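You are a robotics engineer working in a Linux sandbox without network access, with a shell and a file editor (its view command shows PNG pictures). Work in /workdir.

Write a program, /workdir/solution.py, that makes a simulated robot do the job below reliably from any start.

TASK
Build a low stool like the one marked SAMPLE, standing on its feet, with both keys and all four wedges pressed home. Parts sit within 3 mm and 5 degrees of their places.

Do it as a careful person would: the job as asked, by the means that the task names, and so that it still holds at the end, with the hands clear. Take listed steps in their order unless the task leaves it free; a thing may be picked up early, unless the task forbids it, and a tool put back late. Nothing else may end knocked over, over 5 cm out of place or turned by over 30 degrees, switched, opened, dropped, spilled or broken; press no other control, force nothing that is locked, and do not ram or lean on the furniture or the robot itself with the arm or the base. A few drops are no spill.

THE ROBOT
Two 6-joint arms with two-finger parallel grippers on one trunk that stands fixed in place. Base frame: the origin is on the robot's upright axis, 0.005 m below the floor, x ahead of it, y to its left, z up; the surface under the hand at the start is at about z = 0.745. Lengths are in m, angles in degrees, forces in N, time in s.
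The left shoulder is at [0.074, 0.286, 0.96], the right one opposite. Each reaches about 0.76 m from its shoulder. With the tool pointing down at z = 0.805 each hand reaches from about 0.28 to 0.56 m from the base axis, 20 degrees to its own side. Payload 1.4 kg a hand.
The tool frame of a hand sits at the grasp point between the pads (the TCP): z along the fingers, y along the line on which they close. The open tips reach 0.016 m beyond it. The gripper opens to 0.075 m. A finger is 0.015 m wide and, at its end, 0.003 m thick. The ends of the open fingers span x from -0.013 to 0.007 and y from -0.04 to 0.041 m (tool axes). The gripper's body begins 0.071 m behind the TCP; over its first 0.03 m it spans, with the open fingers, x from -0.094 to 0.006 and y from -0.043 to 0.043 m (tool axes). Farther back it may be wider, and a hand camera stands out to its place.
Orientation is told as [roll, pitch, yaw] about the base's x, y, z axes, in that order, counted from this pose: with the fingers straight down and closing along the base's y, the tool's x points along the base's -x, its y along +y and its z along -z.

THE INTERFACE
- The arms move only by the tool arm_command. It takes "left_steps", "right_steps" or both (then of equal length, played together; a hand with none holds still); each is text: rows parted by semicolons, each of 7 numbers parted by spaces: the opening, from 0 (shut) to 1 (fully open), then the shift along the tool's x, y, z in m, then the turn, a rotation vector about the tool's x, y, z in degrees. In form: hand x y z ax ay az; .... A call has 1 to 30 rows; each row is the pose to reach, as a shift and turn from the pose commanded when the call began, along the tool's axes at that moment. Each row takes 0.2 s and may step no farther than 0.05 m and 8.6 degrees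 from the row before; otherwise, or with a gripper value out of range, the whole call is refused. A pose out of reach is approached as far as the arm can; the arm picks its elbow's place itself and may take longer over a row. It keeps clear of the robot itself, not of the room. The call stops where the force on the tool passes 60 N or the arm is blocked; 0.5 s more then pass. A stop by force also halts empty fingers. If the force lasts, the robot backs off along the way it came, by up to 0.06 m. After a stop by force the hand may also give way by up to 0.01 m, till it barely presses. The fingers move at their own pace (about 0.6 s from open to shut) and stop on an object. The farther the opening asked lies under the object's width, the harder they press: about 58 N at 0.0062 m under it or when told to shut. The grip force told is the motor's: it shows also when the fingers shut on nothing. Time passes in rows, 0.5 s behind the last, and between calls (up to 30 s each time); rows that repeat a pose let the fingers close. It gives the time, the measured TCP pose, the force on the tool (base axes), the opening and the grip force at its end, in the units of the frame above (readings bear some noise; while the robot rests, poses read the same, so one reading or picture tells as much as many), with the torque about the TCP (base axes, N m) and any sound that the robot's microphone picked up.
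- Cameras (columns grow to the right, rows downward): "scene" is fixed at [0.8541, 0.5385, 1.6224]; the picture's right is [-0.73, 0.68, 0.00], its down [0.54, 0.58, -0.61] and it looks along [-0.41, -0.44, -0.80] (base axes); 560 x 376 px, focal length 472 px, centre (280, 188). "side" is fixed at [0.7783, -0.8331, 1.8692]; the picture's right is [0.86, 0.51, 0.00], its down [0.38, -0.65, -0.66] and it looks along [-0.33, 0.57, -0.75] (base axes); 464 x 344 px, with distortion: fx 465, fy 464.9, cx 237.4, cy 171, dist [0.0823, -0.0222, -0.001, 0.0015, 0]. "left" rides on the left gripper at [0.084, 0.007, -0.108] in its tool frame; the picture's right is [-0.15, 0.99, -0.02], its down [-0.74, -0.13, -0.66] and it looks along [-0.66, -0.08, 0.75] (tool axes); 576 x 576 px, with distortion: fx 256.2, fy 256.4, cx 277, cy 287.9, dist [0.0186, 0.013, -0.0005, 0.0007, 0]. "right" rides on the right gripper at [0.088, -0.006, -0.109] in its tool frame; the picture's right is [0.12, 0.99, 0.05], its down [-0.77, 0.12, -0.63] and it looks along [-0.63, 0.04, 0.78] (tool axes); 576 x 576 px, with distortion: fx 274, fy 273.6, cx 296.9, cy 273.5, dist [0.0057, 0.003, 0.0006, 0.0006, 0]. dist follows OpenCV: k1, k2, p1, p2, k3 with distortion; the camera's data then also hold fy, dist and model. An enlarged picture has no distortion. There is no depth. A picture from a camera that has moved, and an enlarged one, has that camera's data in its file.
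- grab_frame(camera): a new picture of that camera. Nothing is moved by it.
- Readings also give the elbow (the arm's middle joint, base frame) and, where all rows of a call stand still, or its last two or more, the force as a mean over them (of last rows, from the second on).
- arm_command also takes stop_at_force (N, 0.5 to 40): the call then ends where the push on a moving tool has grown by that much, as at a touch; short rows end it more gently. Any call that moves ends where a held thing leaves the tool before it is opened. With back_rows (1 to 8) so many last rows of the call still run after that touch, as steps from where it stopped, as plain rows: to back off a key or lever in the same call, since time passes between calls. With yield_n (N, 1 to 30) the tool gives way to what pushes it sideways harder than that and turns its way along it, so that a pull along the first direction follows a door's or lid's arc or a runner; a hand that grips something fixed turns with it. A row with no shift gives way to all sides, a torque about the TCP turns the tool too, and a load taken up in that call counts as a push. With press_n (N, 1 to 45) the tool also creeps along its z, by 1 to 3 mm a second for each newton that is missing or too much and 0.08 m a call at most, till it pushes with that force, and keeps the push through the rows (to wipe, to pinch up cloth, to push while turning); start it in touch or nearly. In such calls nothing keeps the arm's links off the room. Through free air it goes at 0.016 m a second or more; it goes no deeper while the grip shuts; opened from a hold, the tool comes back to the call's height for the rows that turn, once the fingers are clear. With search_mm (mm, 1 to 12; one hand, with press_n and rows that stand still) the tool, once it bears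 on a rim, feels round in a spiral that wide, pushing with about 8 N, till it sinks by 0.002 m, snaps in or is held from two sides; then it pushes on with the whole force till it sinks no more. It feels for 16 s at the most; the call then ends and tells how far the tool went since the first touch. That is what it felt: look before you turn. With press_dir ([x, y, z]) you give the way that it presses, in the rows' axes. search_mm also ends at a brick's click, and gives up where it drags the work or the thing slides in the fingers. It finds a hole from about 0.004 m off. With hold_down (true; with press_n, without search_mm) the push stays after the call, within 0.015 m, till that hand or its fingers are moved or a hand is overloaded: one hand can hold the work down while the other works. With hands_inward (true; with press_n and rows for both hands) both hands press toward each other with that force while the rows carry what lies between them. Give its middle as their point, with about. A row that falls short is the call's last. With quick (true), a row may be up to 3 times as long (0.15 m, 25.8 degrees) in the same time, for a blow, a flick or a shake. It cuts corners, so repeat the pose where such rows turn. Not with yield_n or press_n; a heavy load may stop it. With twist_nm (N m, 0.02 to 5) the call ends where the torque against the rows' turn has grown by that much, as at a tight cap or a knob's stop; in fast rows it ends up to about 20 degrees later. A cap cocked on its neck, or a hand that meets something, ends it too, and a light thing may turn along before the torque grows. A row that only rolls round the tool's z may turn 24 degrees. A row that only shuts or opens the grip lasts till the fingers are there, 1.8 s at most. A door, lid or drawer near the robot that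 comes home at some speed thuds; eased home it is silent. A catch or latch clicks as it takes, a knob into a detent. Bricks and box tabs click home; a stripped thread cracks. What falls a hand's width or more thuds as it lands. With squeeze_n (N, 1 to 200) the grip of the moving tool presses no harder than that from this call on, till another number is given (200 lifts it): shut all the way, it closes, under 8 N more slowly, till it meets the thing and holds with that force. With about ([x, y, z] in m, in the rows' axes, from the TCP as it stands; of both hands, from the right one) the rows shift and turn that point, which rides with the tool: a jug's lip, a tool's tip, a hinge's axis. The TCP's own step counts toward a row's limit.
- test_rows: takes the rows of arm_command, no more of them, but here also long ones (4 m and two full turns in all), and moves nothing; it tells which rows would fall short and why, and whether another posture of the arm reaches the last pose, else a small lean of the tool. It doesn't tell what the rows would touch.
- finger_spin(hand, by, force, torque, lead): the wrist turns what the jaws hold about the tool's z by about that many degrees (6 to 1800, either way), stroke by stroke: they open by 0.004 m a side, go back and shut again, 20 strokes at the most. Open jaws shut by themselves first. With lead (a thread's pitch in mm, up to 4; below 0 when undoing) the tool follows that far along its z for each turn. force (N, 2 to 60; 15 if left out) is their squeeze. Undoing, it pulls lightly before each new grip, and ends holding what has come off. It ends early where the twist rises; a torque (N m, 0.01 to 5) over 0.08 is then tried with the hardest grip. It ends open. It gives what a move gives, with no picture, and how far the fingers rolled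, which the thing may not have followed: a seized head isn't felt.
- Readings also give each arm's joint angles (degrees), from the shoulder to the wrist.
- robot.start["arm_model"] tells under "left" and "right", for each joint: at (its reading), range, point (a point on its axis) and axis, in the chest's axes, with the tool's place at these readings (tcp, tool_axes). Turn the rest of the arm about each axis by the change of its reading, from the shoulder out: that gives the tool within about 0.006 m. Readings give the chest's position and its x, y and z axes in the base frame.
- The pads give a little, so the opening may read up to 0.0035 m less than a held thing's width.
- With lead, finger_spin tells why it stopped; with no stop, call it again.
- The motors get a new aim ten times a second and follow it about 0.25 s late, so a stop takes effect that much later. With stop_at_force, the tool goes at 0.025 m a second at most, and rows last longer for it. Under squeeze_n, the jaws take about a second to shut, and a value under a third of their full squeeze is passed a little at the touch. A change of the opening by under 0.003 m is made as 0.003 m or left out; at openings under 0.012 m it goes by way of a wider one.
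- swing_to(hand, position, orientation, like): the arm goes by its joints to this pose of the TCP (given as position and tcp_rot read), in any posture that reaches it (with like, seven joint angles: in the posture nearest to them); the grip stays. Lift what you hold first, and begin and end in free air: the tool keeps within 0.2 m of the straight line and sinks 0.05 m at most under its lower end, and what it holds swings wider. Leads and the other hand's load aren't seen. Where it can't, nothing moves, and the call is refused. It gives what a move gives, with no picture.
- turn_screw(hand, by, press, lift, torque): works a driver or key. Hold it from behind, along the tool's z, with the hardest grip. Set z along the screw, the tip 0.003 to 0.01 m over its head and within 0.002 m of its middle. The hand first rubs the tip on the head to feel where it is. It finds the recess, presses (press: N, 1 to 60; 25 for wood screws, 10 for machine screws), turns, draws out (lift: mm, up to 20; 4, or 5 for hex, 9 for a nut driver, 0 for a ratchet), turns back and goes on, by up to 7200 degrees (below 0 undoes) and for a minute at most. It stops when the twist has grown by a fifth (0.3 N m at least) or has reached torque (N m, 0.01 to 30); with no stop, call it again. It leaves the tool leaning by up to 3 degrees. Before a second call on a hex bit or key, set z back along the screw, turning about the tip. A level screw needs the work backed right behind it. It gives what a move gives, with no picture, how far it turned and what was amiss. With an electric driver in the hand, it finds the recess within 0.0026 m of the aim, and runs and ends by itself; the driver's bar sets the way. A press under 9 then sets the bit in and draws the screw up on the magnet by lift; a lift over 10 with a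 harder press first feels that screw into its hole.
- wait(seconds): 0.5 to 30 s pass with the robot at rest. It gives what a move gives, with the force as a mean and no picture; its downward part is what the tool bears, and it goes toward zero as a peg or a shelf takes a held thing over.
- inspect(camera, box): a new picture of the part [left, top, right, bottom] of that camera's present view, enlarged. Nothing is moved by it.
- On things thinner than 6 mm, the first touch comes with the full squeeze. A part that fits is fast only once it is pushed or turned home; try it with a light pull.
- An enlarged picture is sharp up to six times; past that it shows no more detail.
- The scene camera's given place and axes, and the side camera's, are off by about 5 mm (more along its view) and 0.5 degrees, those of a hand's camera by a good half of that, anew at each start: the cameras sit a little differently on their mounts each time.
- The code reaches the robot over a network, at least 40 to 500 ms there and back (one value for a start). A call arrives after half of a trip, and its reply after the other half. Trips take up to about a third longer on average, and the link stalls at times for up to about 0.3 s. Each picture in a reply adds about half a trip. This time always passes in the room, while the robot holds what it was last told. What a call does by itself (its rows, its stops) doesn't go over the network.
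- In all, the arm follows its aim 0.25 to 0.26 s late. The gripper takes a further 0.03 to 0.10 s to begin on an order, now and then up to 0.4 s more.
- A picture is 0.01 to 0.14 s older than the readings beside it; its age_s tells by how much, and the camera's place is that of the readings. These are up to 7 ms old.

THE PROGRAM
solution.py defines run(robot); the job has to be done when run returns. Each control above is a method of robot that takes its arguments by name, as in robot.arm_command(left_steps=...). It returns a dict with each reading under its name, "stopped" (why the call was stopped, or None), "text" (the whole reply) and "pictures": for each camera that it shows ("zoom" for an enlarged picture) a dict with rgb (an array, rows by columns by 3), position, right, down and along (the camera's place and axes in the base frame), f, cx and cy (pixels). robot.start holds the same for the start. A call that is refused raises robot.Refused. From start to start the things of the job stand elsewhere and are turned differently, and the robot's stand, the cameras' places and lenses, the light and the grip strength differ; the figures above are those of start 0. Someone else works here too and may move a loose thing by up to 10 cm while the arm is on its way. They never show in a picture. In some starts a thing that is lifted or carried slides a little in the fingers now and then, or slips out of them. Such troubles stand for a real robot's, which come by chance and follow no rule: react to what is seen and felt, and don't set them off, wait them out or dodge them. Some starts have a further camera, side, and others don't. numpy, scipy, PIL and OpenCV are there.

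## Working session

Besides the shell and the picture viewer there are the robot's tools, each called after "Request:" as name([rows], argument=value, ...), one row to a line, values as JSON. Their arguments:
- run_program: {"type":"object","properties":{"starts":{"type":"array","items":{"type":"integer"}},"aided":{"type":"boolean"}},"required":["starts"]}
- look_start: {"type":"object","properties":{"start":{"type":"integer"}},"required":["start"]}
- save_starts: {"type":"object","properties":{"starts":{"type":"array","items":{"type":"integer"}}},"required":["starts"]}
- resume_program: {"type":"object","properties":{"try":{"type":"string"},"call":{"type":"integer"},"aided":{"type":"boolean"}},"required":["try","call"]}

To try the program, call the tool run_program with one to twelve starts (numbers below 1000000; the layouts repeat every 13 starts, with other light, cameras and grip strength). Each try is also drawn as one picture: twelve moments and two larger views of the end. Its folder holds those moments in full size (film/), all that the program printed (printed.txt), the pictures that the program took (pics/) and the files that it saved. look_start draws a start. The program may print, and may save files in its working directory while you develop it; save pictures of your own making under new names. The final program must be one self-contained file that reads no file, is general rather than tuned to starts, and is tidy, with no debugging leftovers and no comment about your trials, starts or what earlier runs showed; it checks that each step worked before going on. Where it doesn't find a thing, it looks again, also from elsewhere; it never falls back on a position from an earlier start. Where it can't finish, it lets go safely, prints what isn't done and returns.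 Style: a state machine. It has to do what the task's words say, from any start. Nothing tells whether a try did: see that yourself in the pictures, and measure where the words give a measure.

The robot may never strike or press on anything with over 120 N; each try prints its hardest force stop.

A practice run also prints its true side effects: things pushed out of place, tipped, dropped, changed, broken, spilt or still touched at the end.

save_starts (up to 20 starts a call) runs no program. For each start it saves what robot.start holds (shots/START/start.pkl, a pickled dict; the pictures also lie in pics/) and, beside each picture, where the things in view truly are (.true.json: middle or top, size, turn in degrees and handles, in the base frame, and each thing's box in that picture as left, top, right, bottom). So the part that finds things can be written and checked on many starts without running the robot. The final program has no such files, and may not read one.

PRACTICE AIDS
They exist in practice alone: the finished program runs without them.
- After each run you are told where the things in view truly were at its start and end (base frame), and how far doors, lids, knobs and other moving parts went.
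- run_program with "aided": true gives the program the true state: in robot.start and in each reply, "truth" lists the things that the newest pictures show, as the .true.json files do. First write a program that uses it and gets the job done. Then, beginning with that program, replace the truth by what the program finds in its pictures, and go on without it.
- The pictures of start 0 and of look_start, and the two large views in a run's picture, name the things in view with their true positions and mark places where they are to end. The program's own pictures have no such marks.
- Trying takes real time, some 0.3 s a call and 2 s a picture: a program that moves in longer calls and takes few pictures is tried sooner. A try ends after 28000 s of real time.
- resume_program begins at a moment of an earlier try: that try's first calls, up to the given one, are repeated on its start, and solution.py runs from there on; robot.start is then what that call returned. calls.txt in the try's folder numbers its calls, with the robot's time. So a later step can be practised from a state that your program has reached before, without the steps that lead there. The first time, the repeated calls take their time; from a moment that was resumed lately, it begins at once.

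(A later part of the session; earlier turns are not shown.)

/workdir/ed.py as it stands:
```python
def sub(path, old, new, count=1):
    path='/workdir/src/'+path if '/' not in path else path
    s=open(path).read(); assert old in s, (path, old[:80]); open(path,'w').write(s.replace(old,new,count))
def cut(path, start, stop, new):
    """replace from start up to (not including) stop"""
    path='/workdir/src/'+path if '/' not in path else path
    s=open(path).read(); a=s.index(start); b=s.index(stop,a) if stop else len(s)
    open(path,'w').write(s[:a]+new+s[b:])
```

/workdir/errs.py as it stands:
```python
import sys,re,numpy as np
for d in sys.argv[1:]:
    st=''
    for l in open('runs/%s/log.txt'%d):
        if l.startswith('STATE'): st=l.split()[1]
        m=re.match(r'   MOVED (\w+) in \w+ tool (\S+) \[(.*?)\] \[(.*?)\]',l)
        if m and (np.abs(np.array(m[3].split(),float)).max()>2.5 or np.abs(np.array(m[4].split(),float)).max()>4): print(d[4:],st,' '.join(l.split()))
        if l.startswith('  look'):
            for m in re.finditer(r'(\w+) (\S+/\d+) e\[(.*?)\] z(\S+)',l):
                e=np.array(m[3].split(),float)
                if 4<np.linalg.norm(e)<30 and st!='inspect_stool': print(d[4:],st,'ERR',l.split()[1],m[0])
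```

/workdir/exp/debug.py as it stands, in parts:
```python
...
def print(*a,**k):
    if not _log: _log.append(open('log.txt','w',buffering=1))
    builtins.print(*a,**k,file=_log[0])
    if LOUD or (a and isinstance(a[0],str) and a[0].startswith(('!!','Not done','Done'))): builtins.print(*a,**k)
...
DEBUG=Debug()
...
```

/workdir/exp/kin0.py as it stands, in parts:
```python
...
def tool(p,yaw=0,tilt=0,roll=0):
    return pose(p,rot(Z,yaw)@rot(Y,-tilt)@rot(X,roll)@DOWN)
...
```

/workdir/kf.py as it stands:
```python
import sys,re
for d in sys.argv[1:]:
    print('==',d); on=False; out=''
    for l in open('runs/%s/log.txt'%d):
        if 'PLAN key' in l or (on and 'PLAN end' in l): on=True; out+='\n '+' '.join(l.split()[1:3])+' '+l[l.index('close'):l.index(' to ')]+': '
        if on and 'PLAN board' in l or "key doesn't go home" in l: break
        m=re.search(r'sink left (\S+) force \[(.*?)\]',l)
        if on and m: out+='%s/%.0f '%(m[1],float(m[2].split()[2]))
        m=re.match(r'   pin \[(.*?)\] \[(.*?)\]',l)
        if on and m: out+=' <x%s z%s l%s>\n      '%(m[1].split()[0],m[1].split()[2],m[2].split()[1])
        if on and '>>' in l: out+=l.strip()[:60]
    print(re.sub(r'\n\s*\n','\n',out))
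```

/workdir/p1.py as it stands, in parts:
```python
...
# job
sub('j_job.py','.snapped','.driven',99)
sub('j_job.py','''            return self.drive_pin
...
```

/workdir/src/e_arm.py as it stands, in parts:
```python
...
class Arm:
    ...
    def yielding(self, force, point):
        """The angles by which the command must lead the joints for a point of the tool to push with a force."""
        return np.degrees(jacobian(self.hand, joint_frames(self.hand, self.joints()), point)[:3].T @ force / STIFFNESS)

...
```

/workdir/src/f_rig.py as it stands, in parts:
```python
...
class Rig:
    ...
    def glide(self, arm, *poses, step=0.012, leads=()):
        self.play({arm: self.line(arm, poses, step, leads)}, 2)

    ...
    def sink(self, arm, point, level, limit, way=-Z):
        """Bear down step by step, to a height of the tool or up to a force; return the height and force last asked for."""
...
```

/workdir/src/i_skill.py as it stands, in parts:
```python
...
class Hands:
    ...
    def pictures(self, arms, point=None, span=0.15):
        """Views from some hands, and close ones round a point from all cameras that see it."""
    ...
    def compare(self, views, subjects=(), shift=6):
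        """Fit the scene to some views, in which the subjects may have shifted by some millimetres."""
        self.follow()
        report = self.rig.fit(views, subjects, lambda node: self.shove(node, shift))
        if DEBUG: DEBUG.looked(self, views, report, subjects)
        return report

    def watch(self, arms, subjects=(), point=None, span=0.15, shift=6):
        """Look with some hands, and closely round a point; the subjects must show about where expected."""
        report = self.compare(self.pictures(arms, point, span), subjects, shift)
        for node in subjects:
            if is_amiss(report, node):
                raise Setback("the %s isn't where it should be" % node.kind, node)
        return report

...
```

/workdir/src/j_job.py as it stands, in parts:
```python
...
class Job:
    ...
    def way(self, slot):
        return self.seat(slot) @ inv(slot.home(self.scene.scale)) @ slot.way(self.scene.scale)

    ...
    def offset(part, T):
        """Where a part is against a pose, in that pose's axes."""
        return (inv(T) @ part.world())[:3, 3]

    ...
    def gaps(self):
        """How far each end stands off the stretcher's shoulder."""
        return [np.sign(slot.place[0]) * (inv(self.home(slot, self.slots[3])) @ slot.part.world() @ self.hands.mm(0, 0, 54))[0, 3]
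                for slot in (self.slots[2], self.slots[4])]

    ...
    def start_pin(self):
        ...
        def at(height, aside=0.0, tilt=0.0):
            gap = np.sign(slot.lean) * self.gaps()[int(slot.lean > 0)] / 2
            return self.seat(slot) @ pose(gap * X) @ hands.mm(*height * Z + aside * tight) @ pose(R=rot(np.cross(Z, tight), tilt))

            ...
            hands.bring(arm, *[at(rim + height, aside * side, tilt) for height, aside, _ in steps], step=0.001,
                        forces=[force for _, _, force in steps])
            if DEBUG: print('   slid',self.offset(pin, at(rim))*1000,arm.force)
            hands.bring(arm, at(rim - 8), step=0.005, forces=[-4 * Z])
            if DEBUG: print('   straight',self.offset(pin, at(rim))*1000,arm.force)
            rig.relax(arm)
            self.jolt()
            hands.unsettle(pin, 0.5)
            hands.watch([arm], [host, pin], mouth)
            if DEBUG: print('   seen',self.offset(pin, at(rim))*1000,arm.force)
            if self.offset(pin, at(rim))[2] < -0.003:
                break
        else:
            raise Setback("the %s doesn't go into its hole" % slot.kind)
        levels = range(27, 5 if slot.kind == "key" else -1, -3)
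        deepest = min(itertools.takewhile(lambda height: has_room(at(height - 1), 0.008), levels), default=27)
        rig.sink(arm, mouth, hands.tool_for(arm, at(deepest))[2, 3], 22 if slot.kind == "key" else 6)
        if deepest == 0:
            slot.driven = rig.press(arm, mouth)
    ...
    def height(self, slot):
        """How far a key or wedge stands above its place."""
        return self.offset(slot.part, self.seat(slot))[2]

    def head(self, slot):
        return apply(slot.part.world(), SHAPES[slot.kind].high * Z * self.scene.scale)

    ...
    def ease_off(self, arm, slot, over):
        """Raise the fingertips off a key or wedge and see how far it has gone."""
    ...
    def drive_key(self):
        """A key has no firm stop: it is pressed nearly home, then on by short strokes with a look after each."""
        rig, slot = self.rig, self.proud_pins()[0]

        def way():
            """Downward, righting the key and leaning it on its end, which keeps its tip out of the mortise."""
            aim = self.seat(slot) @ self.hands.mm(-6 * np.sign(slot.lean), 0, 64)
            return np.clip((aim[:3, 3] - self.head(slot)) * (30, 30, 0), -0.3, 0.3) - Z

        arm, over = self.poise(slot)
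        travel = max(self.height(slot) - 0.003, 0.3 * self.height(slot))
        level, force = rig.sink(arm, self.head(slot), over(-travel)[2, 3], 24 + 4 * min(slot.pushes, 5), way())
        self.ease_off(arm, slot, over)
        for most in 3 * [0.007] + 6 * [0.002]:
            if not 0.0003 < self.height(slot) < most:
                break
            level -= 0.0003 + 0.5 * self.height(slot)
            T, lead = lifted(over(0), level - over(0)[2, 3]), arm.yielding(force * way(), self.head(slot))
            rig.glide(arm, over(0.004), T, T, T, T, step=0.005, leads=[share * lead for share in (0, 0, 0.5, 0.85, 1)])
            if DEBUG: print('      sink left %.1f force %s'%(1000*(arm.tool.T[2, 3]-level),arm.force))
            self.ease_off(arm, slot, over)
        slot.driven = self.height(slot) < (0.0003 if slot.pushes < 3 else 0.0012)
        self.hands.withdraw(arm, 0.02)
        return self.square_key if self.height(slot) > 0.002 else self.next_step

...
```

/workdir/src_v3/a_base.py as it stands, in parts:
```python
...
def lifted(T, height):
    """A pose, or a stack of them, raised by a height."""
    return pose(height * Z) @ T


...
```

```bash
cd /workdir && cat src/h_plan.py
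```

```text
# ----------------------------------------------------------------------------
# Choosing grasps, the building site and places to put parts aside
# ----------------------------------------------------------------------------

PAD = np.array([0.0015, 0.0, 0.010])
SPARE = 66  # how many millimetres the first end is drawn out till the second one stands
MOVE = 2.5  # the cost of putting a part down and taking it up again


def both_ways(*values):
    return sorted({sign * value for value in values for sign in (1, -1)})


# For each kind: the axis on which the fingers close, the width there, and the pads' places with their costs.
PINCHES = {
    "foot": [(0, 42, [((0, y, 7), (y / 45) ** 2) for y in both_ways(0, 20, 40, 60)])],
    "board": [(1, 56, [((x, 0, 7), (x / 45) ** 2) for x in both_ways(0, 25, 50, 75, 120)])],
    "stretcher": [(1, 24, [((x, 0, 20), (x / 60) ** 2) for x in both_ways(0, 25, 50, 70, 125)]),
                  (2, 44, [((x, -3, 22), (x / 60) ** 2) for x in both_ways(0, 25, 50, 70)])],
    "end": [(0, 20, [((0, y, 90), (y / 45) ** 2) for y in both_ways(0, 25, 48)]),
            (1, 30, [((3, y, 119), 1.2) for y in both_ways(34)])],
    "key": [(1, 10, [((0, 0, 55), 0.0)]), (0, 16.5, [((0, 0, 57), 1.0)])],
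    "wedge": [(0, 19, [((0, 0, 28), 0.0)]), (1, 6.6, [((0, 0, 31), 6.0)])],
}
TILTS = (-30, -15, 0, 8, 16, 24, 32, 40, 46, 52)
FLIPS = (np.eye(4), HALF_TURN)

Grasps = collections.namedtuple("Grasps", "T width cost")
Plan = collections.namedtuple("Plan", "arm flip grasp width opening way")


@functools.lru_cache(maxsize=64)
def make_grasps(kind, scale, rest):
    """Tool poses in the frame of a part that rests in some way, with the widths between the pads and the costs."""
    found, finger = [], finger_shape(1)
    lie = lying_pose(SHAPES[kind], scale, RESTS[kind][rest])
    clear = 0.0023 if rest and kind in ("key", "wedge") else 0.0038
    for axis, width, places in PINCHES[kind]:
        if abs(lie[2, axis]) < 0.5:
            for (point, cost), side, tilt in itertools.product(places, (0, 180), TILTS + (-38,) * (rest > 0)):
                yaw = side + 90 * (abs(lie[0, axis]) > 0.5)
                T = tool_pose(apply(lie, np.array(point) * scale / 1000), yaw, tilt) @ pose(-PAD)
                rise = max(clear - apply(T, finger.corners)[:, 2].min(), 0)
                found.append((inv(lie) @ lifted(T, rise), width * scale / 1000, cost + (tilt / 32) ** 2))
    return Grasps(*(np.array([row[i] for row in found]).reshape(shape) for i, shape in enumerate(((-1, 4, 4), -1, -1))))


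def make_pokes():
    """Tool poses that put the shut fingertips on the origin, or a little beside it along x."""
    found = []
    for yaw, tilt, x in itertools.product((0, 90, 180, 270), TILTS, (0, -3, 3)):
        tip = (0.0015 + 0.0055 * np.sign(tilt), 0, 0.016)
        found.append((tool_pose((x / 1000, 0, 0), yaw, tilt) @ pose(np.negative(tip)), 0.0, (x / 6) ** 2 + (tilt / 32) ** 2))
    return Grasps(*map(np.array, zip(*found)))


def make_clamps():
    """Tool poses that put the open fingers astride the origin, closing along x."""
    found = [(tool_pose((0, 0, 0), yaw, tilt) @ pose(-PAD), 0.056, (tilt / 32) ** 2) for yaw in (90, 270) for tilt in TILTS]
    return Grasps(*map(np.array, zip(*found)))


class Slot:
    """A place in the stool, in millimetres, with the offsets along which its part comes and the slot that hosts it."""

    def __init__(self, kind, place, *offsets, lean=0.0, host=None):
        self.kind, self.place, self.offsets, self.part = kind, np.array(place, float), np.array(offsets, float), None
        self.lean, self.host, self.pushes, self.driven = lean, host, 0, False

    def home(self, scale):
        return pose(self.place * scale / 1000, rot(Y, self.lean))

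    def way(self, scale):
        return np.array([self.home(scale) @ pose(offset * scale / 1000) for offset in self.offsets])


def make_slots():
    """The stool's places in the order of building."""
    feet = [Slot("foot", (x, 0, 0), (0, 0, 40), (0, 0, 0)) for x in (-95, 95)]
    first = Slot("end", (-95, 0, 24), (0, 0, 35), (0, 0, 0), host=feet[0])
    stretcher = Slot("stretcher", (0, 0, 56), (6, 0, 10), (-SPARE, 0, 0))
    second = Slot("end", (95, 0, 24), (0, 0, 35), (-24, 0, 0), (0, 0, 0), host=feet[1])
    keys = [Slot("key", (109.8 * side, 0, 59.6), (0, 0, 44), (0, 0, 24), lean=3.6 * side, host=stretcher) for side in (-1, 1)]
    boards = [Slot("board", (0, y, 134), (0, 0, 32), (0, 0, 0)) for y in (-34, 34)]
    wedges = [Slot("wedge", (end.place[0], y, 138), (0, 0, 24), (0, 0, 6), host=end) for end in (first, second) for y in (-34, 34)]
    return [*feet, first, stretcher, second, *keys, *boards, *wedges]


def flat_poses(x, y, z, yaw):
    poses = np.tile(np.eye(4), (len(x), 1, 1))
    poses[:, :3, :3] = Rotation.from_rotvec(np.outer(yaw, Z), degrees=True).as_matrix()
    poses[:, 0, 3], poses[:, 1, 3], poses[:, 2, 3] = x, y, z
    return poses


def patch(low, high):
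    """Points that cover a rectangle on the bench."""
    x, y = np.meshgrid(*(np.linspace(a, b, int((b - a) / 0.015) + 2) for a, b in zip(low[:2], high[:2])))
    return np.column_stack([x.ravel(), y.ravel(), np.zeros(x.size)])


def plan_gaps(points, poses, solids):
    """For each pose, how far the points stay from some solids as seen from above."""
    cell, origin = 0.002, WORK_AREA[0] - 0.2
    grid = np.ones(((WORK_AREA[1] + 0.2 - origin) / cell).astype(int)[::-1], np.uint8)
    for shape, size, T in solids:
        corners = (apply(T, shape.corners * size)[:, :2] - origin) / cell
        cv2.fillConvexPoly(grid, cv2.convexHull(corners.round().astype(np.int32)), 0)
    moved = points @ poses[:, :2, :3].transpose(0, 2, 1) + poses[:, None, :2, 3]
    return lookup(cv2.distanceTransform(grid, cv2.DIST_L2, 5), (moved - origin) / cell).min(1) * cell


class Planner:
    def __init__(self, rig, parts, slots, edge):
        self.rig, self.scene, self.parts, self.slots, self.edge = rig, rig.scene, parts, slots, edge
        racked = np.mean([part.world()[:3, 3] for part in parts if part.kind not in LOOSE], axis=0)
        self.holder, self.builder = (rig.arms[hand] for hand in (HANDS if racked[1] < 0 else HANDS[::-1]))
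        across = [apply(inv(edge) @ T, shape.corners * size)[:, 0] for shape, size, T in rig.things()]
        self.span = np.concatenate(across).min() - 0.03, np.concatenate(across).max() + 0.08
        self.stool = self.scene.add(Node("stool", rig.bench, np.eye(4)), 0, 0)
        self.holding = []

    @property
    def site(self):
        return self.stool.world()

    def grasps(self, kind, T=WORLD):
        return make_grasps(kind, round(self.scene.scale, 3), rest_of(kind, T))

    def solid(self, kind, T):
        return Solid(SHAPES[kind], self.scene.scale, T)

    def arms_for(self, kind):
        return [self.builder] if kind in ("end", "stretcher") else [self.builder, self.holder]

    # -- grasps --------------------------------------------------------------

    def opening_for(self, arm, start, grasp, width, obstacles):
        """How far to open the fingers to come down freely on a grasp, or None."""
        path = inverse(arm.hand, np.array([lifted(start @ grasp, h) for h in (0, 0.012, 0.025, 0.045)]))
        for slack in (0.02, 0.012):
            opening = min(width + slack, FULL_OPENING)
            if self.rig.room(arm, path, opening, obstacles, limit=0.003).min() > 0.002:
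                return opening
        return None

    def choose(self, kind, start, way, arms, obstacles, wary=(), flips=FLIPS):
        """The easiest plan to take a part, either way round, from a pose along a way; None if there is none.

        The arm stays clear of the obstacles, and well clear of the wary ones."""
        grasps, options = self.grasps(kind, start), []
        for arm, flip in itertools.product(arms, flips):
            poses = np.array([start, lifted(start, 0.045), *way @ flip])
            strains = arm.strain(poses[:, None] @ grasps.T)
            costs = grasps.cost + strains[:2].max(0) + strains[2:].max(0)
            options += [(costs[g], arm, flip, flip @ grasps.T[g], grasps.width[g]) for g in np.flatnonzero(np.isfinite(costs))]
        best = np.inf, None
        for cost, arm, flip, grasp, width in sorted(options, key=lambda option: option[0])[:150]:
            path = inverse(arm.hand, way @ grasp)
            if cost < best[0] and self.rig.room(arm, path, width + 0.008, obstacles, limit=0.002).min() > 0.001:
                opening = self.opening_for(arm, start @ flip, grasp, width, [*obstacles, *wary, self.solid(kind, start)])
                gap = min(clearances(body, wary, 0.05).min() for body, _ in arm.bodies(path, width + 0.02))
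                if opening and gap > 0.012 and cost + 40 * (0.05 - gap) < best[0]:
                    best = cost + 40 * (0.05 - gap), Plan(arm, flip, grasp, width, opening, way)
        return best[1]

    def approach(self, grasps, way, obstacles):
        """The easiest plan for an empty hand to follow a way in one of some poses."""
        options = [(cost, arm, T, width) for arm in self.rig.free_arms() for cost, T, width
                   in zip(grasps.cost + arm.strain(way[:, None] @ grasps.T).max(0), grasps.T, grasps.width) if np.isfinite(cost)]
        for _, arm, T, width in sorted(options, key=lambda option: option[0]):
            if self.rig.room(arm, inverse(arm.hand, way @ T), width, obstacles, limit=0.003).min() > 0.0025:
                return Plan(arm, np.eye(4), T, width, width, way)
        raise Setback("no hand can get at a key or wedge")

    def hand_costs(self, arm, grasps, poses, obstacles, slack):
        """The costs of grasps, infinite where the hand alone would touch obstacles at one of a part's poses."""
        costs = grasps.cost.copy()
        for width in np.unique(grasps.width):
            own = np.flatnonzero(grasps.width == width)
            for body, extra in arm.hand_bodies((poses[:, None] @ grasps.T[own]).reshape(-1, 4, 4), width + slack):
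                gaps = np.minimum(clearances(body, obstacles, 0.006), heights(body) - self.rig.floor()) - extra
                costs[own[gaps.reshape(len(poses), -1).min(0) < 0.0015]] = np.inf
        return costs

    def taking_costs(self, arm, kind, grasps, start, obstacles):
        poses = np.array([start, lifted(start, 0.02), lifted(start, 0.045)])
        return (self.hand_costs(arm, grasps, poses, obstacles + [self.solid(kind, start)], 0.012)
                + arm.strain(poses[::2, None] @ grasps.T).max(0))

    def twins(self, kind):
        """For each grasp, the one that it becomes when the part is turned by half a turn."""
        T = self.grasps(kind).T
        return np.abs((HALF_TURN @ T)[:, None] - T).sum((2, 3)).argmin(1)

    # -- the stages of the job, as they should come --------------------------

    def built(self, slot, site):
        """The solids of the stool just before a slot is filled."""
        scale, count = self.scene.scale, self.slots.index(slot)
        drawn = pose(-SPARE * scale / 1000 * X) if count in (3, 4) else np.eye(4)
        return [self.solid(other.kind, site @ (drawn if other.place[0] <= 0 else np.eye(4)) @ other.home(scale))
                for other in self.slots[:count]]

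    def supply(self, kind, parts):
        """The parts of a kind in the order of their use, which begins on the holder's side."""
        shoulder = self.holder.links[0].T
        return sorted((part for part in parts if part.kind == kind), key=lambda part: distance(part.world(), shoulder))

    def waiting(self, slot, layout, part=None):
        """The solids around the stool just before a slot is filled, with the parts lying as a layout tells."""
        count = self.slots.index(slot)
        kinds, gone = {other.kind for other in self.slots[count:]}, [other.part for other in self.slots[:count]] + [part]
        return self.rig.things(self.parts) + [self.solid(other.kind, T) for other, T in layout.items()
                                              if other.kind in kinds and other not in gone]

    def hold(self, slot, end, shift, obstacles):
        """A plan to take an end where it stands and bring it to its slot, shifted along the stool by some millimetres."""
        scale = self.scene.scale
        goal = self.site @ slot.home(scale) @ pose(shift * scale / 1000 * X)
        arm = self.holder if slot is self.slots[2] else self.builder
        return self.choose("end", end, np.array([end, goal]), [arm], obstacles, flips=FLIPS[:1])

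    def delivery(self, part, start, slot, layout):
        """A plan that would take a part from a pose into a slot when its turn comes, or None."""
        scale = self.scene.scale
        obstacles = self.waiting(slot, layout, part) + self.built(slot, self.site)
        way = self.site @ slot.way(scale)
        wary = self.holding if slot in self.slots[3:5] else []
        return self.choose(part.kind, start, way, self.arms_for(part.kind), obstacles, wary)

    # -- the site ------------------------------------------------------------

    def zone(self):
        """The rectangle, in the stool's frame, that building needs."""
        return np.array([(-141 - SPARE, -82, 0), (130, 82, 100)]) * self.scene.scale / 1000

    def on_bench(self, points, poses):
        """For each pose, how far the points lie within the bench's known part."""
        local = inv(self.edge) @ poses
        x, y = np.moveaxis(points @ local[:, :2, :3].transpose(0, 2, 1) + local[:, None, :2, 3], 2, 0)
        return np.minimum.reduce([y, x - self.span[0], self.span[1] - x]).min(1)

    def sites(self, layout):
        """Poses for the stool, the easiest first, judged by the arms' reach."""
        scale, floor = self.scene.scale, self.rig.floor()
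        x, y, yaw = (axis.ravel() for axis in np.meshgrid(np.arange(0.2, 0.65, 0.015), np.arange(-0.3, 0.31, 0.015), np.arange(0, 360, 10)))
        sites = flat_poses(x, y, floor, yaw)
        feet = np.vstack([patch(*np.array([(x - 21, -82), (x + 21, 82)]) * scale / 1000) for x in (-95 - SPARE, 95)])
        sites = sites[self.on_bench(feet, sites) > 0]
        fixed = self.rig.things([part for part in self.parts if part.kind in LOOSE])
        room = np.minimum(self.on_bench(feet, sites) + 0.012, plan_gaps(patch(*self.zone()), sites, fixed))
        sites, costs = sites[room > 0.015], 0.05 / room[room > 0.015]

        def reach(arm, tools, own):
            """At each site, the least cost among some sequences of tool poses."""
            usable = np.flatnonzero(np.isfinite(own))
            totals = [(own[usable] + arm.strain(part[:, None, None] @ tools[:, usable]).max(1)).min(1, initial=np.inf)
                      for part in np.array_split(sites, len(sites) // 300 + 1)]
            return np.concatenate(totals)

        origin = pose(floor * Z)
        for slot in sorted(self.slots, key=lambda slot: -slot.place[2]):
            grasps, way = self.grasps(slot.kind), slot.way(scale)
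            tools, kin = way[[0, -1], None] @ grasps.T, self.supply(slot.kind, layout)
            if slot.kind not in LOOSE:
                kin = kin[[other for other in self.slots if other.kind == slot.kind].index(slot):]
            around = {part: T for part, T in layout.items() if part in kin or part.kind != slot.kind}
            options = []
            for arm in self.arms_for(slot.kind):
                placing = self.hand_costs(arm, grasps, origin @ way, self.built(slot, origin), 0.008)
                taking = np.min([self.taking_costs(arm, slot.kind, grasps, layout[part], self.waiting(slot, around, part))
                                 for part in (kin if slot.kind in LOOSE else kin[:1])], axis=0)
                taking = np.minimum(taking, taking[self.twins(slot.kind)]) - grasps.cost
                options.append(reach(arm, tools, placing + (np.minimum(taking, MOVE) if slot.kind in LOOSE else taking)))
            costs = costs + np.min(options, axis=0)
            if slot is self.slots[2]:
                way = np.array([lifted(way[-1], 0.045), shifted(way[-1], -SPARE * scale / 1000 * X)])
                costs += reach(self.holder, way[:, None] @ grasps.T, grasps.cost)
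            if slot.kind == "key":
                head = apply(slot.home(scale), SHAPES["key"].high * Z * scale)
                pokes, way = make_pokes(), np.array([pose(head + height * Z) for height in (0.045, 0)])
                own = self.hand_costs(self.builder, pokes, origin @ way, self.built(slot, origin), 0.0)
                costs += np.min([reach(arm, way[:, None] @ pokes.T, own) for arm in self.rig.arms.values()], axis=0)
            sites, costs = sites[np.isfinite(costs)], costs[np.isfinite(costs)]
            if DEBUG>1: print("   ",slot.kind,slot.place,len(sites))
            if not len(sites):
                return []
        for part, T in layout.items():
            if part.kind in ("board", "stretcher"):
                costs += MOVE * (plan_gaps(patch(*self.zone()), sites, [self.solid(part.kind, T)]) < 0.02)
        if DEBUG: print('sites',len(sites),np.sort(costs)[:5])
        return sites[np.argsort(costs)]

    def choose_site(self):
        """Settle on the easiest site at which the whole job can be played through."""
        layout = {part: part.world() for part in self.parts}
        tried = []
        for site in self.sites(layout):
            if len(tried) < 40 and all(distance(site, T) > 0.025 or angle_between(site, T) > 15 for T in tried):
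                tried.append(site)
                self.stool.T = lifted(site, -self.rig.floor())
                if self.rehearse(dict(layout)):
                    return site
        return None

    def rehearse(self, layout):
        scale, racked = self.scene.scale, {part: T for part, T in layout.items() if part.kind not in LOOSE}
        end = self.site @ self.slots[2].home(scale)
        hold = self.hold(self.slots[2], end, -SPARE, self.waiting(self.slots[2], racked))
        if hold is None:
            return False
        self.holding = self.holder.solids(inverse(self.holder.hand, hold.way[-1] @ hold.grasp), hold.width)
        for slot in self.slots:
            kin = self.supply(slot.kind, racked)
            if kin:
                part = next((part for part in kin if self.delivery(part, racked[part], slot, racked)), None)
                if DEBUG and not part: print('  no delivery',slot.kind,slot.place)
                if part is None:
                    return False
                del racked[part]
        placed = {}
        for _ in range(12):
            if len(placed) == 2 and not self.unready(layout):
                return True
            move = self.next_move(layout, placed)
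            if move is None:
                if DEBUG: print('  stuck',[p.kind for p in self.unready(layout)],len(placed))
                return False
            part, slot, plan = move
            layout[part] = plan.way[-1]
            if DEBUG: print('  move',part.kind,plan.arm.hand,'slot' if slot else 'aside',plan.way[-1][:2,3].round(2),round(yaw_of(plan.way[-1])),'tilt',round(180-tilt_of(plan.grasp)),'at',apply(plan.grasp,PAD)*1000); getattr(self,'log',[]).append((part,plan.way[-1]))
            if slot:
                placed[part] = slot
        return False

    # -- readying the loose parts --------------------------------------------

    def zone_solid(self):
        return Solid(Shape([box(*(self.zone().T.ravel() * 1000))], creases=False), 1.0, self.site)

    def goals(self, kind):
        return [slot for slot in self.slots if slot.kind == kind and slot.part is None]

    def footprint(self, kind, T):
        """Points in a part's frame that cover what it covers of the bench at a pose."""
        R = RESTS[kind][rest_of(kind, T)]
        corners = SHAPES[kind].corners @ R.T * self.scene.scale
        return patch(corners.min(0), corners.max(0)) @ R

    def is_ready(self, part, T, layout, slots):
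        """Whether a part lying at a pose is off the site and can later be taken from there to any of some slots."""
        return (plan_gaps(self.footprint(part.kind, T), T[None], [self.zone_solid()])[0] > 0.012
                and all(self.delivery(part, T, slot, layout) for slot in slots))

    def unready(self, layout):
        """The boards and the stretcher that have to be moved before the first end is stood up."""
        return [part for part, T in layout.items() if part.kind in ("board", "stretcher") and not self.slots[2].part
                and not self.is_ready(part, T, layout, self.goals(part.kind))]

    def next_move(self, layout, placed):
        """The next (part, slot or None, plan) that clears the site or sets a foot on it; None if there is none."""
        unready = sorted(self.unready(layout), key=lambda part: part.kind != "stretcher")
        for part in unready:
            plan = self.aside(part, layout, self.goals(part.kind))
            if plan:
                return part, None, plan
        feet = [part for part in layout if part.kind == "foot" and part not in placed]
        for part in unready + feet:
            plan = self.tug(part, layout)
            if plan:
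                return part, None, plan
        slots = [slot for slot in self.slots[:2] if slot not in placed.values()]
        for slot, part in itertools.product(slots, feet):
            way, others = self.site @ slot.way(self.scene.scale), self.waiting(self.slots[0], layout, part)
            if clearances(self.solid("foot", way[-1:]), others, 0.01)[0] > 0.008:
                plan = self.choose("foot", layout[part], way, self.rig.free_arms(), others)
                if plan:
                    return part, slot, plan
        for part in feet:
            plan = self.aside(part, layout, slots)
            if plan:
                return part, None, plan
        return None

    def free_spots(self, kind, T, others):
        """Poses on the bench for a part lying as it does at a pose, with their crowding and their gap to the site."""
        lie = lying_pose(SHAPES[kind], self.scene.scale, RESTS[kind][rest_of(kind, T)])
        x, y, yaw = np.random.default_rng(2).uniform((0.2, -0.75, 0), (0.7, 0.75, 360), (12000, 3)).T
        spots, outline = flat_poses(x, y, self.rig.floor(), yaw) @ lie, self.footprint(kind, T)
        room = np.minimum(plan_gaps(outline, spots, others), self.on_bench(outline, spots) + 0.005)
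        spots, room = spots[room > 0.018][:2500], room[room > 0.018][:2500]
        return spots, 0.05 / np.minimum(room, 0.08), plan_gaps(outline, spots, [self.zone_solid()])

    def parking(self, arm):
        """A free place on which a hand can set its load down."""
        part = arm.load
        spots, crowding, off_site = self.free_spots(part.kind, part.world(), self.rig.things() + self.rig.partner(arm))
        tools = spots @ inv(part.T)
        costs = crowding + (off_site < 0.02) + np.maximum(arm.strain(tools), arm.strain(lifted(tools, 0.04)))
        for index in np.argsort(costs)[:100]:
            if np.isfinite(costs[index]) and self.is_passable(arm, spots[[index]]):
                return spots[index]
        raise Setback("there is no place to put the %s down" % part.kind)

    def is_passable(self, arm, way):
        """Whether a hand can take its load along a way as it holds it now."""
        tools = way @ inv(arm.load.T)
        return arm.leeway(tools).min() > 0 and self.rig.room(arm, inverse(arm.hand, tools), arm.gripped, self.rig.things()).min() > -0.002

    def aside(self, part, layout, slots):
        """A plan that puts a part where it can later be taken to its slot, or a step nearer to that."""
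        scale, kind, start = self.scene.scale, part.kind, layout[part]
        grasps, arms = self.grasps(kind, start), self.rig.free_arms()
        if not len(grasps.T) or (kind not in LOOSE and not rest_of(kind, start)):
            return None
        others = self.waiting(self.slots[0], layout, part)
        spots, crowding, off_site = self.free_spots(kind, start, others)
        lying = {arm: grasps.cost + np.maximum(*(arm.strain(lifted(spots, h)[:, None] @ grasps.T) for h in (0, 0.045)))
                 for arm in self.rig.arms.values()}
        bring = np.min([(lying[arm] + self.taking_costs(arm, kind, grasps, start, others)).min(1) for arm in arms], axis=0)
        onward = []
        for slot in slots:
            around, options = self.built(slot, self.site) + self.holding * (slot in self.slots[3:5]), []
            for arm, flip in itertools.product(self.arms_for(kind), FLIPS):
                way = self.site @ slot.way(scale) @ flip
                placing = self.hand_costs(arm, grasps, way, around, 0.008) + arm.strain(way[:, None] @ grasps.T).max(0)
                options.append((lying[arm] + placing).min(1))
            onward.append(np.min(options, axis=0))
        if kind == "foot":
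            direct = np.min(onward, axis=0) + crowding
        else:
            direct = np.where(off_site > 0.022, np.max(onward, axis=0) + crowding + 0.05 / np.maximum(off_site, 0.01), np.inf)
        by_relay = crowding + np.min([(lying[arm] + (lying[arm] + direct[:, None]).min(0)).min(1) for arm in arms], axis=0)
        for final, costs in ((True, bring + direct), (False, bring + by_relay)):
            for index in np.argsort(costs)[:25]:
                spot = spots[index]
                if np.isfinite(costs[index]) and (kind == "foot" or not final or self.is_ready(part, spot, layout, slots)):
                    plan = self.choose(kind, start, np.array([lifted(spot, 0.04), spot]), arms, others)
                    if plan:
                        return plan
        return None

    def tug(self, part, layout):
        """For a part that no hand can take squarely: a plan to take it askew, so that the closing fingers turn it."""
        kind, start, arms = part.kind, layout[part], self.rig.free_arms()
        grasps, others = self.grasps(kind, start), self.waiting(self.slots[0], layout, part)
        if any(np.isfinite(self.taking_costs(arm, kind, grasps, start, others)).any() for arm in arms):
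            return None
        options = []
        for arm, skew, (grasp, width, cost) in itertools.product(arms, both_ways(10, 20, 30), zip(*grasps)):
            pivot = apply(start @ grasp, PAD)
            swung = np.array([pose(pivot, rot(Z, share * skew)) @ pose(-pivot) @ start for share in (0.3, 0.65, 1)])
            strain = arm.strain(np.array([swung[-1], lifted(swung[-1], 0.045)]) @ grasp).max()
            if np.isfinite(strain):
                options.append((cost + strain + (skew / 20) ** 2, arm, swung, grasp, width))
        for _, arm, swung, grasp, width in sorted(options, key=lambda option: option[0]):
            path = inverse(arm.hand, np.array([lifted(swung[-1] @ grasp, h) for h in (0, 0.012, 0.025, 0.045)]))
            if (self.rig.room(arm, path, FULL_OPENING, others + [self.solid(kind, start)], limit=0.003).min() > 0.002
                    and clearances(self.solid(kind, swung), others, 0.01).min() > 0.006):
                inward = unit((arm.shoulder - start[:3, 3]) * (1, 1, 0))
                spots = np.array([shifted(swung[-1], pull * inward) for pull in (0.06, 0.03, 0.0)])
                free = (clearances(self.solid(kind, spots), others, 0.02) > 0.018) & (self.on_bench(self.footprint(kind, start), spots) > 0)
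                spot = spots[free.argmax() if free.any() else -1]
                return Plan(arm, inv(start) @ swung[-1], grasp, width, FULL_OPENING, np.array([lifted(spot, 0.04), spot]))
        return None
```

```bash
cd /workdir && for d in runs/039_start* runs/04*; do echo $d $(grep -h '   seen\|PLAN key\|PLAN wedge' $d/log.txt | sed -E 's/ PLAN (.).*/\1/; s/   seen \[ *([^ ]+) +([^ ]+) +([^] ]+) *\].*/\3/' | tr '\n' ' '); done; python3 errs.py 039_start{0,1,2,3,4,5,6,7,8,9,10,11,12} | cut -c1-170
```

```text
runs/039_start0 k -6.4 k k -3.9 k w -8. w w -9.5 w -10.8 w w -7.2
runs/039_start1 k -9.4 k k -6.5 k w -8.2 w -9.2 w -10.3 w -12.1
runs/039_start10 k 0.2 1.6 0. 1.2 0.4 -6.5 k k -6.4 k w -10.1 w -11.2 w -2.2 -6.2 w w -8.1
runs/039_start11 k -7.4 k k 0.5 -9.3 k w -7.2 w -10. w 3.8 1.6 4. 3.5 1.8 1.9 -7.7 w -9.8
runs/039_start12 k -2.4 -3.3 k k k k k k k k k k
runs/039_start2 k -4.9 k k k k k k k k k k
runs/039_start3 k -3.3 k k -6.6 k w -12. w -12.1 w -10.5 w w -10.9
runs/039_start4
runs/039_start5 k -8.6 k k -3.9 k w -9. w -11.9 w -10.3 w -6.9
runs/039_start6 k 1.5 0.9 -3.1 k k -5.5 k w -10.9 w -7.2 w -8.9 w 2. -9.1
runs/039_start7 k -8.6 k k k k k k k k k k
runs/039_start9 k -10.1 k k -9. k w -12.2 w -4.2 w -9.7 w -5.7 w
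runs/040_start2 k k k -4.2 k
runs/041_start12 k k k k k -2.6 -2.2
runs/042_start7 k k k -5.9 k k
start0 clear_site MOVED board in right tool 0.53->0.99/168 [-0.4 -0.1 -2.6] [-0.2 1.5 0. ]
start0 lay_board MOVED board in left tool 0.24->0.95/145 [-0.7 -0.1 -4.7] [-0.1 -0.5 -0.1]
start3 close_frame ERR 73 end 0.52/110 e[0.1 0.1 4.8] z6.0
start3 lay_board MOVED board in left tool 0.22->0.94/147 [ 0.3 -0.1 -6.6] [-0.2 -1.3 0.3]
start4 fetch_part ERR 41 end 0.83/93 e[-3.5 -1.5  2.6] z43.0
start4 fetch_part ERR 70 end 0.90/154 e[-4.  -1.1  2.5] z43.0
start5 start_pin MOVED wedge in right tool 0.60->0.96/49 [ 0. 0.2 -0.1] [11.7 -0.1 -0.4]
start7 clear_site MOVED foot in left tool 0.73->0.95/91 [ 0.1 0.7 -2.9] [ 2.3 -0.1 0.1]Traceback (most recent call last):
  File "/workdir/errs.py", line 4, in <module>
    for l in open('runs/%s/log.txt'%d):
             ~~~~^^^^^^^^^^^^^^^^^^^^^
FileNotFoundError: [Errno 2] No such file or directory: 'runs/039_start8/log.txt'
```

```bash
cd /workdir && python3 errs.py 039_start{9,10,11,12} 040_start2 041_start12 042_start7| cut -c1-170; python3 kf.py 040_start2 041_start12 042_start7 | cut -c1-250 | head -90
```

```text
start9 fetch_part MOVED key in right tool 0.60->0.83/203 [0.8 0.1 5.1] [ 0.3 3.3 -0.4]
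start9 fetch_part ERR 77 key 0.83/200 e[-0.9  1.2  9.2] z40.0
start9 start_pin ERR 79 key 0.71/85 e[-0.7  1.5  8.2] z92.0
start9 start_pin ERR 80 key 0.85/50 e[-0.9  2.2  7.1] z87.0
start9 start_pin ERR 81 key 0.42/24 e[-0.4  7.4  3.7] z85.0
start9 recover ERR 82 key 0.66/60 e[-1.  6.  3.] z82.0
start9 start_pin ERR 85 key 0.54/80 e[-1.   6.7  2.9] z92.0
start9 start_pin ERR 85 stretcher 0.44/99 e[-0.8  7.2 -5.5] z50.0
start9 recover MOVED key in right tool 0.52->0.77/85 [ 8.9 -0.1 -1.1] [ -0.3 -10. -0.7]
start10 clear_site ERR 28 foot 0.99/109 e[ 2.1 -3.9  0.2] z0.0
start10 clear_site ERR 29 foot 1.00/86 e[ 2.3 -4.2  0.3] z0.0
start10 drive_pin ERR 117 key 0.88/19 e[0.1 0.  4.5] z52.0
start10 start_pin ERR 161 wedge 0.65/42 e[ 4.7  2.  -0.3] z145.0
start10 start_pin MOVED wedge in right tool 0.50->0.80/10 [0. 0.7 5. ] [10.2 -0.1 -0. ]
start10 start_pin ERR 162 wedge 0.80/9 e[2.1 1.9 4.3] z135.0
start10 start_pin MOVED wedge in right tool 0.42->0.54/37 [-0.1 -1.4 -4.4] [-9. 0.2 0.6]
start10 start_pin ERR 163 wedge 0.54/34 e[ 4.   1.5 -0.2] z141.0
start10 start_pin ERR 164 wedge 0.63/6 e[3.9 1.5 1.6] z135.0
start11 start_pin MOVED wedge in right tool 0.46->0.92/33 [-0. 2. -1.9] [10.2 0.2 -0.1]
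start11 start_pin MOVED wedge in right tool 0.39->0.96/72 [-0. 0.5 -0.7] [ 6. 0.2 -0.6]
start2 start_pin MOVED key in right tool 0.38->0.54/47 [8.8 0.3 2.7] [ 0.3 -9.5 0.2]
start12 start_pin ERR 119 stretcher 0.18/244 e[-0.9 -1.4 -9.3] z53.0
start12 start_pin ERR 122 stretcher 0.07/211 e[ 7.3  6.2 -9.2] z52.0
start12 next_step ERR 125 end 0.71/29 e[ -0.8   3.5 -14.6] z22.0
start12 start_pin ERR 127 stretcher 0.15/252 e[  7.5   7.7 -10.3] z53.0
start12 next_step ERR 130 stretcher 0.97/36 e[-3.   1.1 -4.2] z52.0
start12 next_step ERR 132 foot 0.15/19 e[-26.6   5.    0.2] z0.0
start12 next_step ERR 139 foot 0.17/19 e[-26.7   5.    0.2] z0.0
start12 next_step ERR 141 foot 0.15/19 e[-26.7   5.    0.2] z0.0
start12 next_step ERR 143 foot 0.16/19 e[-26.7   5.    0.2] z0.0
start12 next_step ERR 145 foot 0.22/19 e[-26.7   5.    0.2] z0.0
== 040_start2

 key left close x tilt 8: 2.1/1 1.5/2 0.8/2 0.8/2 0.8/3 0.7/3 0.4/2  <x1.6 z2.7 l-3.3>
      2.0/11  <x1.5 z2.7 l-3.>
      3.1/11  <x1.4 z2.7 l-2.9>
      4.8/15  <x1.4 z2.7 l-2.9>
 end left close x tilt 8:  <x0.7 z2.7 l-0.6>
 key left close x tilt 8: 2.3/1 1.1/2 1.3/4 -0.2/6  <x0.3 z1.5 l-0.2>
      -0.7/6  <x0.2 z0.1 l-0.4>
 key right close y tilt 0: 1.0/0 1.1/2 0.5/6  <x1.3 z22.7 l-1.3>
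 key right close x tilt 16: 20.2/5 15.0/6 11.8/9 4.5/7 0.9/6 -1.8/7  <x-0.1 z1.1 l0.3>
      -1.4/6  <x0.1 z0.7 l-0.>
      -1.9/4  <x0. z-0.5 l0.1>
      
== 041_start12

 key left close x tilt 16: 25.5/5 24.4/12 23.5/17 21.7/23 17.5/26 15.7/34  <x-1.8 z27.3 l3.>
 end left close x tilt 16:  <x-1.9 z27.5 l3.4>
 key left close x tilt 16: 25.3/2 25.1/10 24.3/18 22.1/26 16.6/30 13.9/38  <x-1.8 z22.7 l2.6>
 end left close x tilt 16:  <x-1.8 z22.6 l3.6>
 key left close x tilt 16: 20.8/6 20.1/15 19.1/24 13.4/28 11.5/38  <x-1.8 z20.4 l2.9>
 end left close x tilt 16:  <x-1.9 z20.3 l3.6>
 key left close x tilt 16: 18.0/3 18.0/11 17.4/20 14.5/27 10.4/34 -4.4/35  <x-0.3 z2.3 l0.2>
      -8.3/27  <x-0.3 z-0.2 l0.5>
 end left close x tilt 16: 
 end right close x tilt 8: 
 key right close y tilt 0: 82.1/12 82.0/18 81.2/23 
== 042_start7

 key left close x tilt 16: 14.8/4 11.7/5 6.6/5 2.1/5 0.5/6 -0.2/6  <x-0.2 z2.9 l-0.8>
      1.7/14  <x0.2 z3. l-1.1>
      3.2/15  <x0.2 z3. l-1.1>
      4.3/14  <x0.4 z3. l-1.3>
 end right close x tilt 16:  <x-0.3 z3.2 l0.>
 key right close x tilt 24: 2.8/2 1.0/3 0.2/3  <x-0.4 z2.9 l0.3>
      0.4/4  <x-0.5 z1.5 l0.4>
      0.1/6  <x-0.1 z-0. l-0.>
 key right close y tilt 24: 6.7/6 3.9/8 1.0/9 -0.4/9  <x0.4 z21.1 l0.2>
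 key right close y tilt 0: 18.8/4 17.8/8 14.3/9 9.4/11 5.1/11 2.7/11 2.1/9 2.6/10 2.0/12 0.6/10 0.9/10 -0.0/6 
 key right close y tilt 0: 1.9/-0 1.9/1 2.2/6 1.4/8 1.3/8 0.8/9 0.2/10  <x0.8 z2.5 l-1.>
      -0.6/13  <x0.9 z-0.5 l-0.8>
      
```

```bash
cd /workdir && cat > e1.py <<'EOF'
from ed import *
sub('j_job.py','''            hands.watch([arm], [host, pin], mouth)
            if DEBUG: print('   seen',self.offset(pin, at(rim))*1000,arm.force)
            if self.offset(pin, at(rim))[2] < -0.003:''','''            hands.compare(hands.pictures([arm], mouth), [host, pin])
            if DEBUG: print('   seen',self.offset(pin, at(rim))*1000,arm.force)
            if self.offset(pin, at(rim))[2] < -0.0012:''')
sub('j_job.py','''            gap = np.sign(slot.lean) * self.gaps()[int(slot.lean > 0)] / 2
''','''            gap = np.sign(slot.lean) * (self.gaps()[int(slot.lean > 0)] / 2 - 0.0006)
''')
cut('j_job.py','''        level, force = rig.sink(arm, self.head(slot), over(-travel)[2, 3], 24''','''        slot.driven = self.height(slot) < (0.0003''','''        level, force = rig.sink(arm, self.head(slot), over(-travel)[2, 3], 42 if slot.pushes > 1 else 36, way())
        self.ease_off(arm, slot, over)
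        idle = felt = 0
        while 0.0003 < (height := self.height(slot)) < 0.01 and idle <= 2 * slot.pushes and felt < 45:
            level -= 0.0003 + 0.5 * height
            T, lead = lifted(over(0), level - over(0)[2, 3]), arm.yielding(force * way(), self.head(slot))
            rig.glide(arm, over(0.004), T, T, T, T, step=0.005, leads=[share * lead for share in (0, 0, 0.5, 0.85, 1)])
            if DEBUG: print('      sink left %.1f force %s'%(1000*(arm.tool.T[2, 3]-level),arm.force))
            felt = arm.force[2]
            self.ease_off(arm, slot, over)
            idle = idle + 1 if self.height(slot) > height - 0.0005 else 0
''')
EOF
python3 e1.py; cat looks.py; python3 looks.py 039_start9 77:0123 79:0123; grep -n 'look 7[5-9]\|look 8[0-9]' runs/039_start9/log.txt | cut -c1-220; ls runs/039_start9/pics | sed -n 150,200p | tr '\n' ' '; ls runs/039_start9/*.pkl | tr '\n' ' '
```

```text
import sys
from PIL import Image
# usage: looks.py run look[:view] ...   -> tiles, 3 per row
d=sys.argv[1]; ims=[]
for k in sys.argv[2:]:
    n,_,v=k.partition(':'); im=Image.open('runs/%s/look%03d.jpg'%(d,int(n)))
    for j in (map(int,v) if v else range(im.width//576)):
        ims.append(im.crop((576*(j%3),576*(j//3),576*(j%3+1),576*(j//3+1))))
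M=Image.new('RGB',(576*min(3,len(ims)),576*((len(ims)+2)//3)))
for j,i in enumerate(ims): M.paste(i,(576*(j%3),576*(j//3)))
M.save('m.png')
142:  look 75 [258] R key 0.80/20 e[-0.8  0.3  0.5] z4.0 t0  r:chi0/0.2mm   low: 
143:  look 76 [260] R key 0.86/19 e[-0.8  0.3  0.5] z4.0 t0  r:chi1/0.4mm   low: 
145:  look 77 [267] RRcs key 0.83/200 e[-0.9  1.2  9.2] z40.0 t1  r:chi1/0.3mm   low: 
147:  look 78 [269] cs     low: 
149:  look 79 [275] RRcs key 0.71/85 e[-0.7  1.5  8.2] z92.0 t7 | stretcher 0.82/88 e[-0.9  0.6 -0.3] z52.0 t0  r:chi3/1.5mm   low: 
151:  look 80 [280] RRcs key 0.85/50 e[-0.9  2.2  7.1] z87.0 t7 | stretcher 0.93/137 e[-0.9  0.4 -0.4] z52.0 t0  r:chi4/0.7mm   low: 
156:  look 81 [292] RLcs stretcher 0.88/113 e[-0.7  0.4 -0.4] z52.0 t0 | key 0.42/24 e[-0.4  7.4  3.7] z85.0 t14  l:chi1/0.4mm r:chi2/0.8mm   low: 
160:  look 82 [302] RLRcs key 0.66/60 e[-1.  6.  3.] z82.0 t17  l:chi30/1.8mm r:chi10/2.8mm   low: stretcher:0.48/117 foot:0.51/229 end:0.23/682 foot:0.16/74 end:0.17/18
162:  look 83 [304] cs     low: foot:0.20/21
164:  look 84 [304] cs foot 0.94/22 e[-0.4  0.3 -0. ] z0.0 t0    low: 
167:  look 85 [309] RLRc key 0.54/80 e[-1.   6.7  2.9] z92.0 t14 | stretcher 0.44/99 e[-0.8  7.2 -5.5] z50.0 t3  l:chi10/0.8mm r:chi1/0.5mm   low: end:0.13/580 end:0.29/14
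172:  look 86 [318] RLRcs key 0.77/77 e[0.  2.4 1.4] z91.0 t15  l:chi3/0.5mm r:chi1/0.5mm   low: stretcher:0.42/117 end:0.18/679 end:0.38/13
174:  look 87 [320] cs     low: 
177:  look 88 [325] RLRc key 0.80/120 e[-0.5  1.5  2.8] z100.0 t3 | stretcher 0.86/86 e[-0.5  1.   0.1] z52.0 t0  l:chi7/0.4mm r:chi1/0.6mm   low: end:0.21/17
178:  look 89 [331] RLRcs key 0.90/59 e[0.  1.9 2.1] z89.0 t7 | stretcher 0.90/145 e[-0.4  1.1 -0. ] z52.0 t0  l:chi2/0.2mm r:chi1/0.5mm   low: 
180_side.png 182_right.json 182_right.png 184_right.json 184_right.png 190_right.json 190_right.png 191_scene.json 191_scene.png 192_side.json 192_side.png 194_right.json 194_right.png 195_left.json 195_left.png 196_zoom.json 196_zoom.png 197_zoom.json 197_zoom.png 199_right.json 199_right.png 200_left.json 200_left.png 201_zoom.json 201_zoom.png 202_zoom.json 202_zoom.png 206_right.json 206_right.png 207_left.json 207_left.png 209_right.json 209_right.png 210_left.json 210_left.png 216_right.json 216_right.png 217_left.json 217_left.png 218_zoom.json 218_zoom.png 219_zoom.json 219_zoom.png 220_scene.json 220_scene.png 221_side.json 221_side.png 226_left.json 226_left.png 227_zoom.json 227_zoom.png runs/039_start9/state_028.pkl runs/039_start9/state_049.pkl runs/039_start9/state_067.pkl runs/039_start9/state_076.pkl runs/039_start9/state_082.pkl runs/039_start9/state_084.pkl runs/039_start9/state_089.pkl runs/039_start9/state_107.pkl runs/039_start9/state_120.pkl runs/039_start9/state_141.pkl runs/039_start9/state_155.pkl runs/039_start9/state_166.pkl runs/039_start9/state_193.pkl runs/039_start9/state_206.pkl runs/039_start9/state_216.pkl runs/039_start9/state_228.pkl runs/039_start9/state_253.pkl runs/039_start9/state_267.pkl runs/039_start9/state_292.pkl runs/039_start9/state_302.pkl runs/039_start9/state_309.pkl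 runs/039_start9/state_318.pkl runs/039_start9/state_352.pkl runs/039_start9/state_386.pkl runs/039_start9/state_416.pkl runs/039_start9/state_429.pkl runs/039_start9/state_460.pkl runs/039_start9/state_481.pkl runs/039_start9/state_492.pkl runs/039_start9/state_514.pkl runs/039_start9/state_524.pkl runs/039_start9/state_544.pkl runs/039_start9/state_558.pkl runs/039_start9/state_593.pkl runs/039_start9/state_607.pkl runs/039_start9/state_645.pkl runs/039_start9/state_659.pkl runs/039_start9/state_691.pkl runs/039_start9/state_704.pkl runs/039_start9/state_750.pkl runs/039_start9/state_771.pkl 
```

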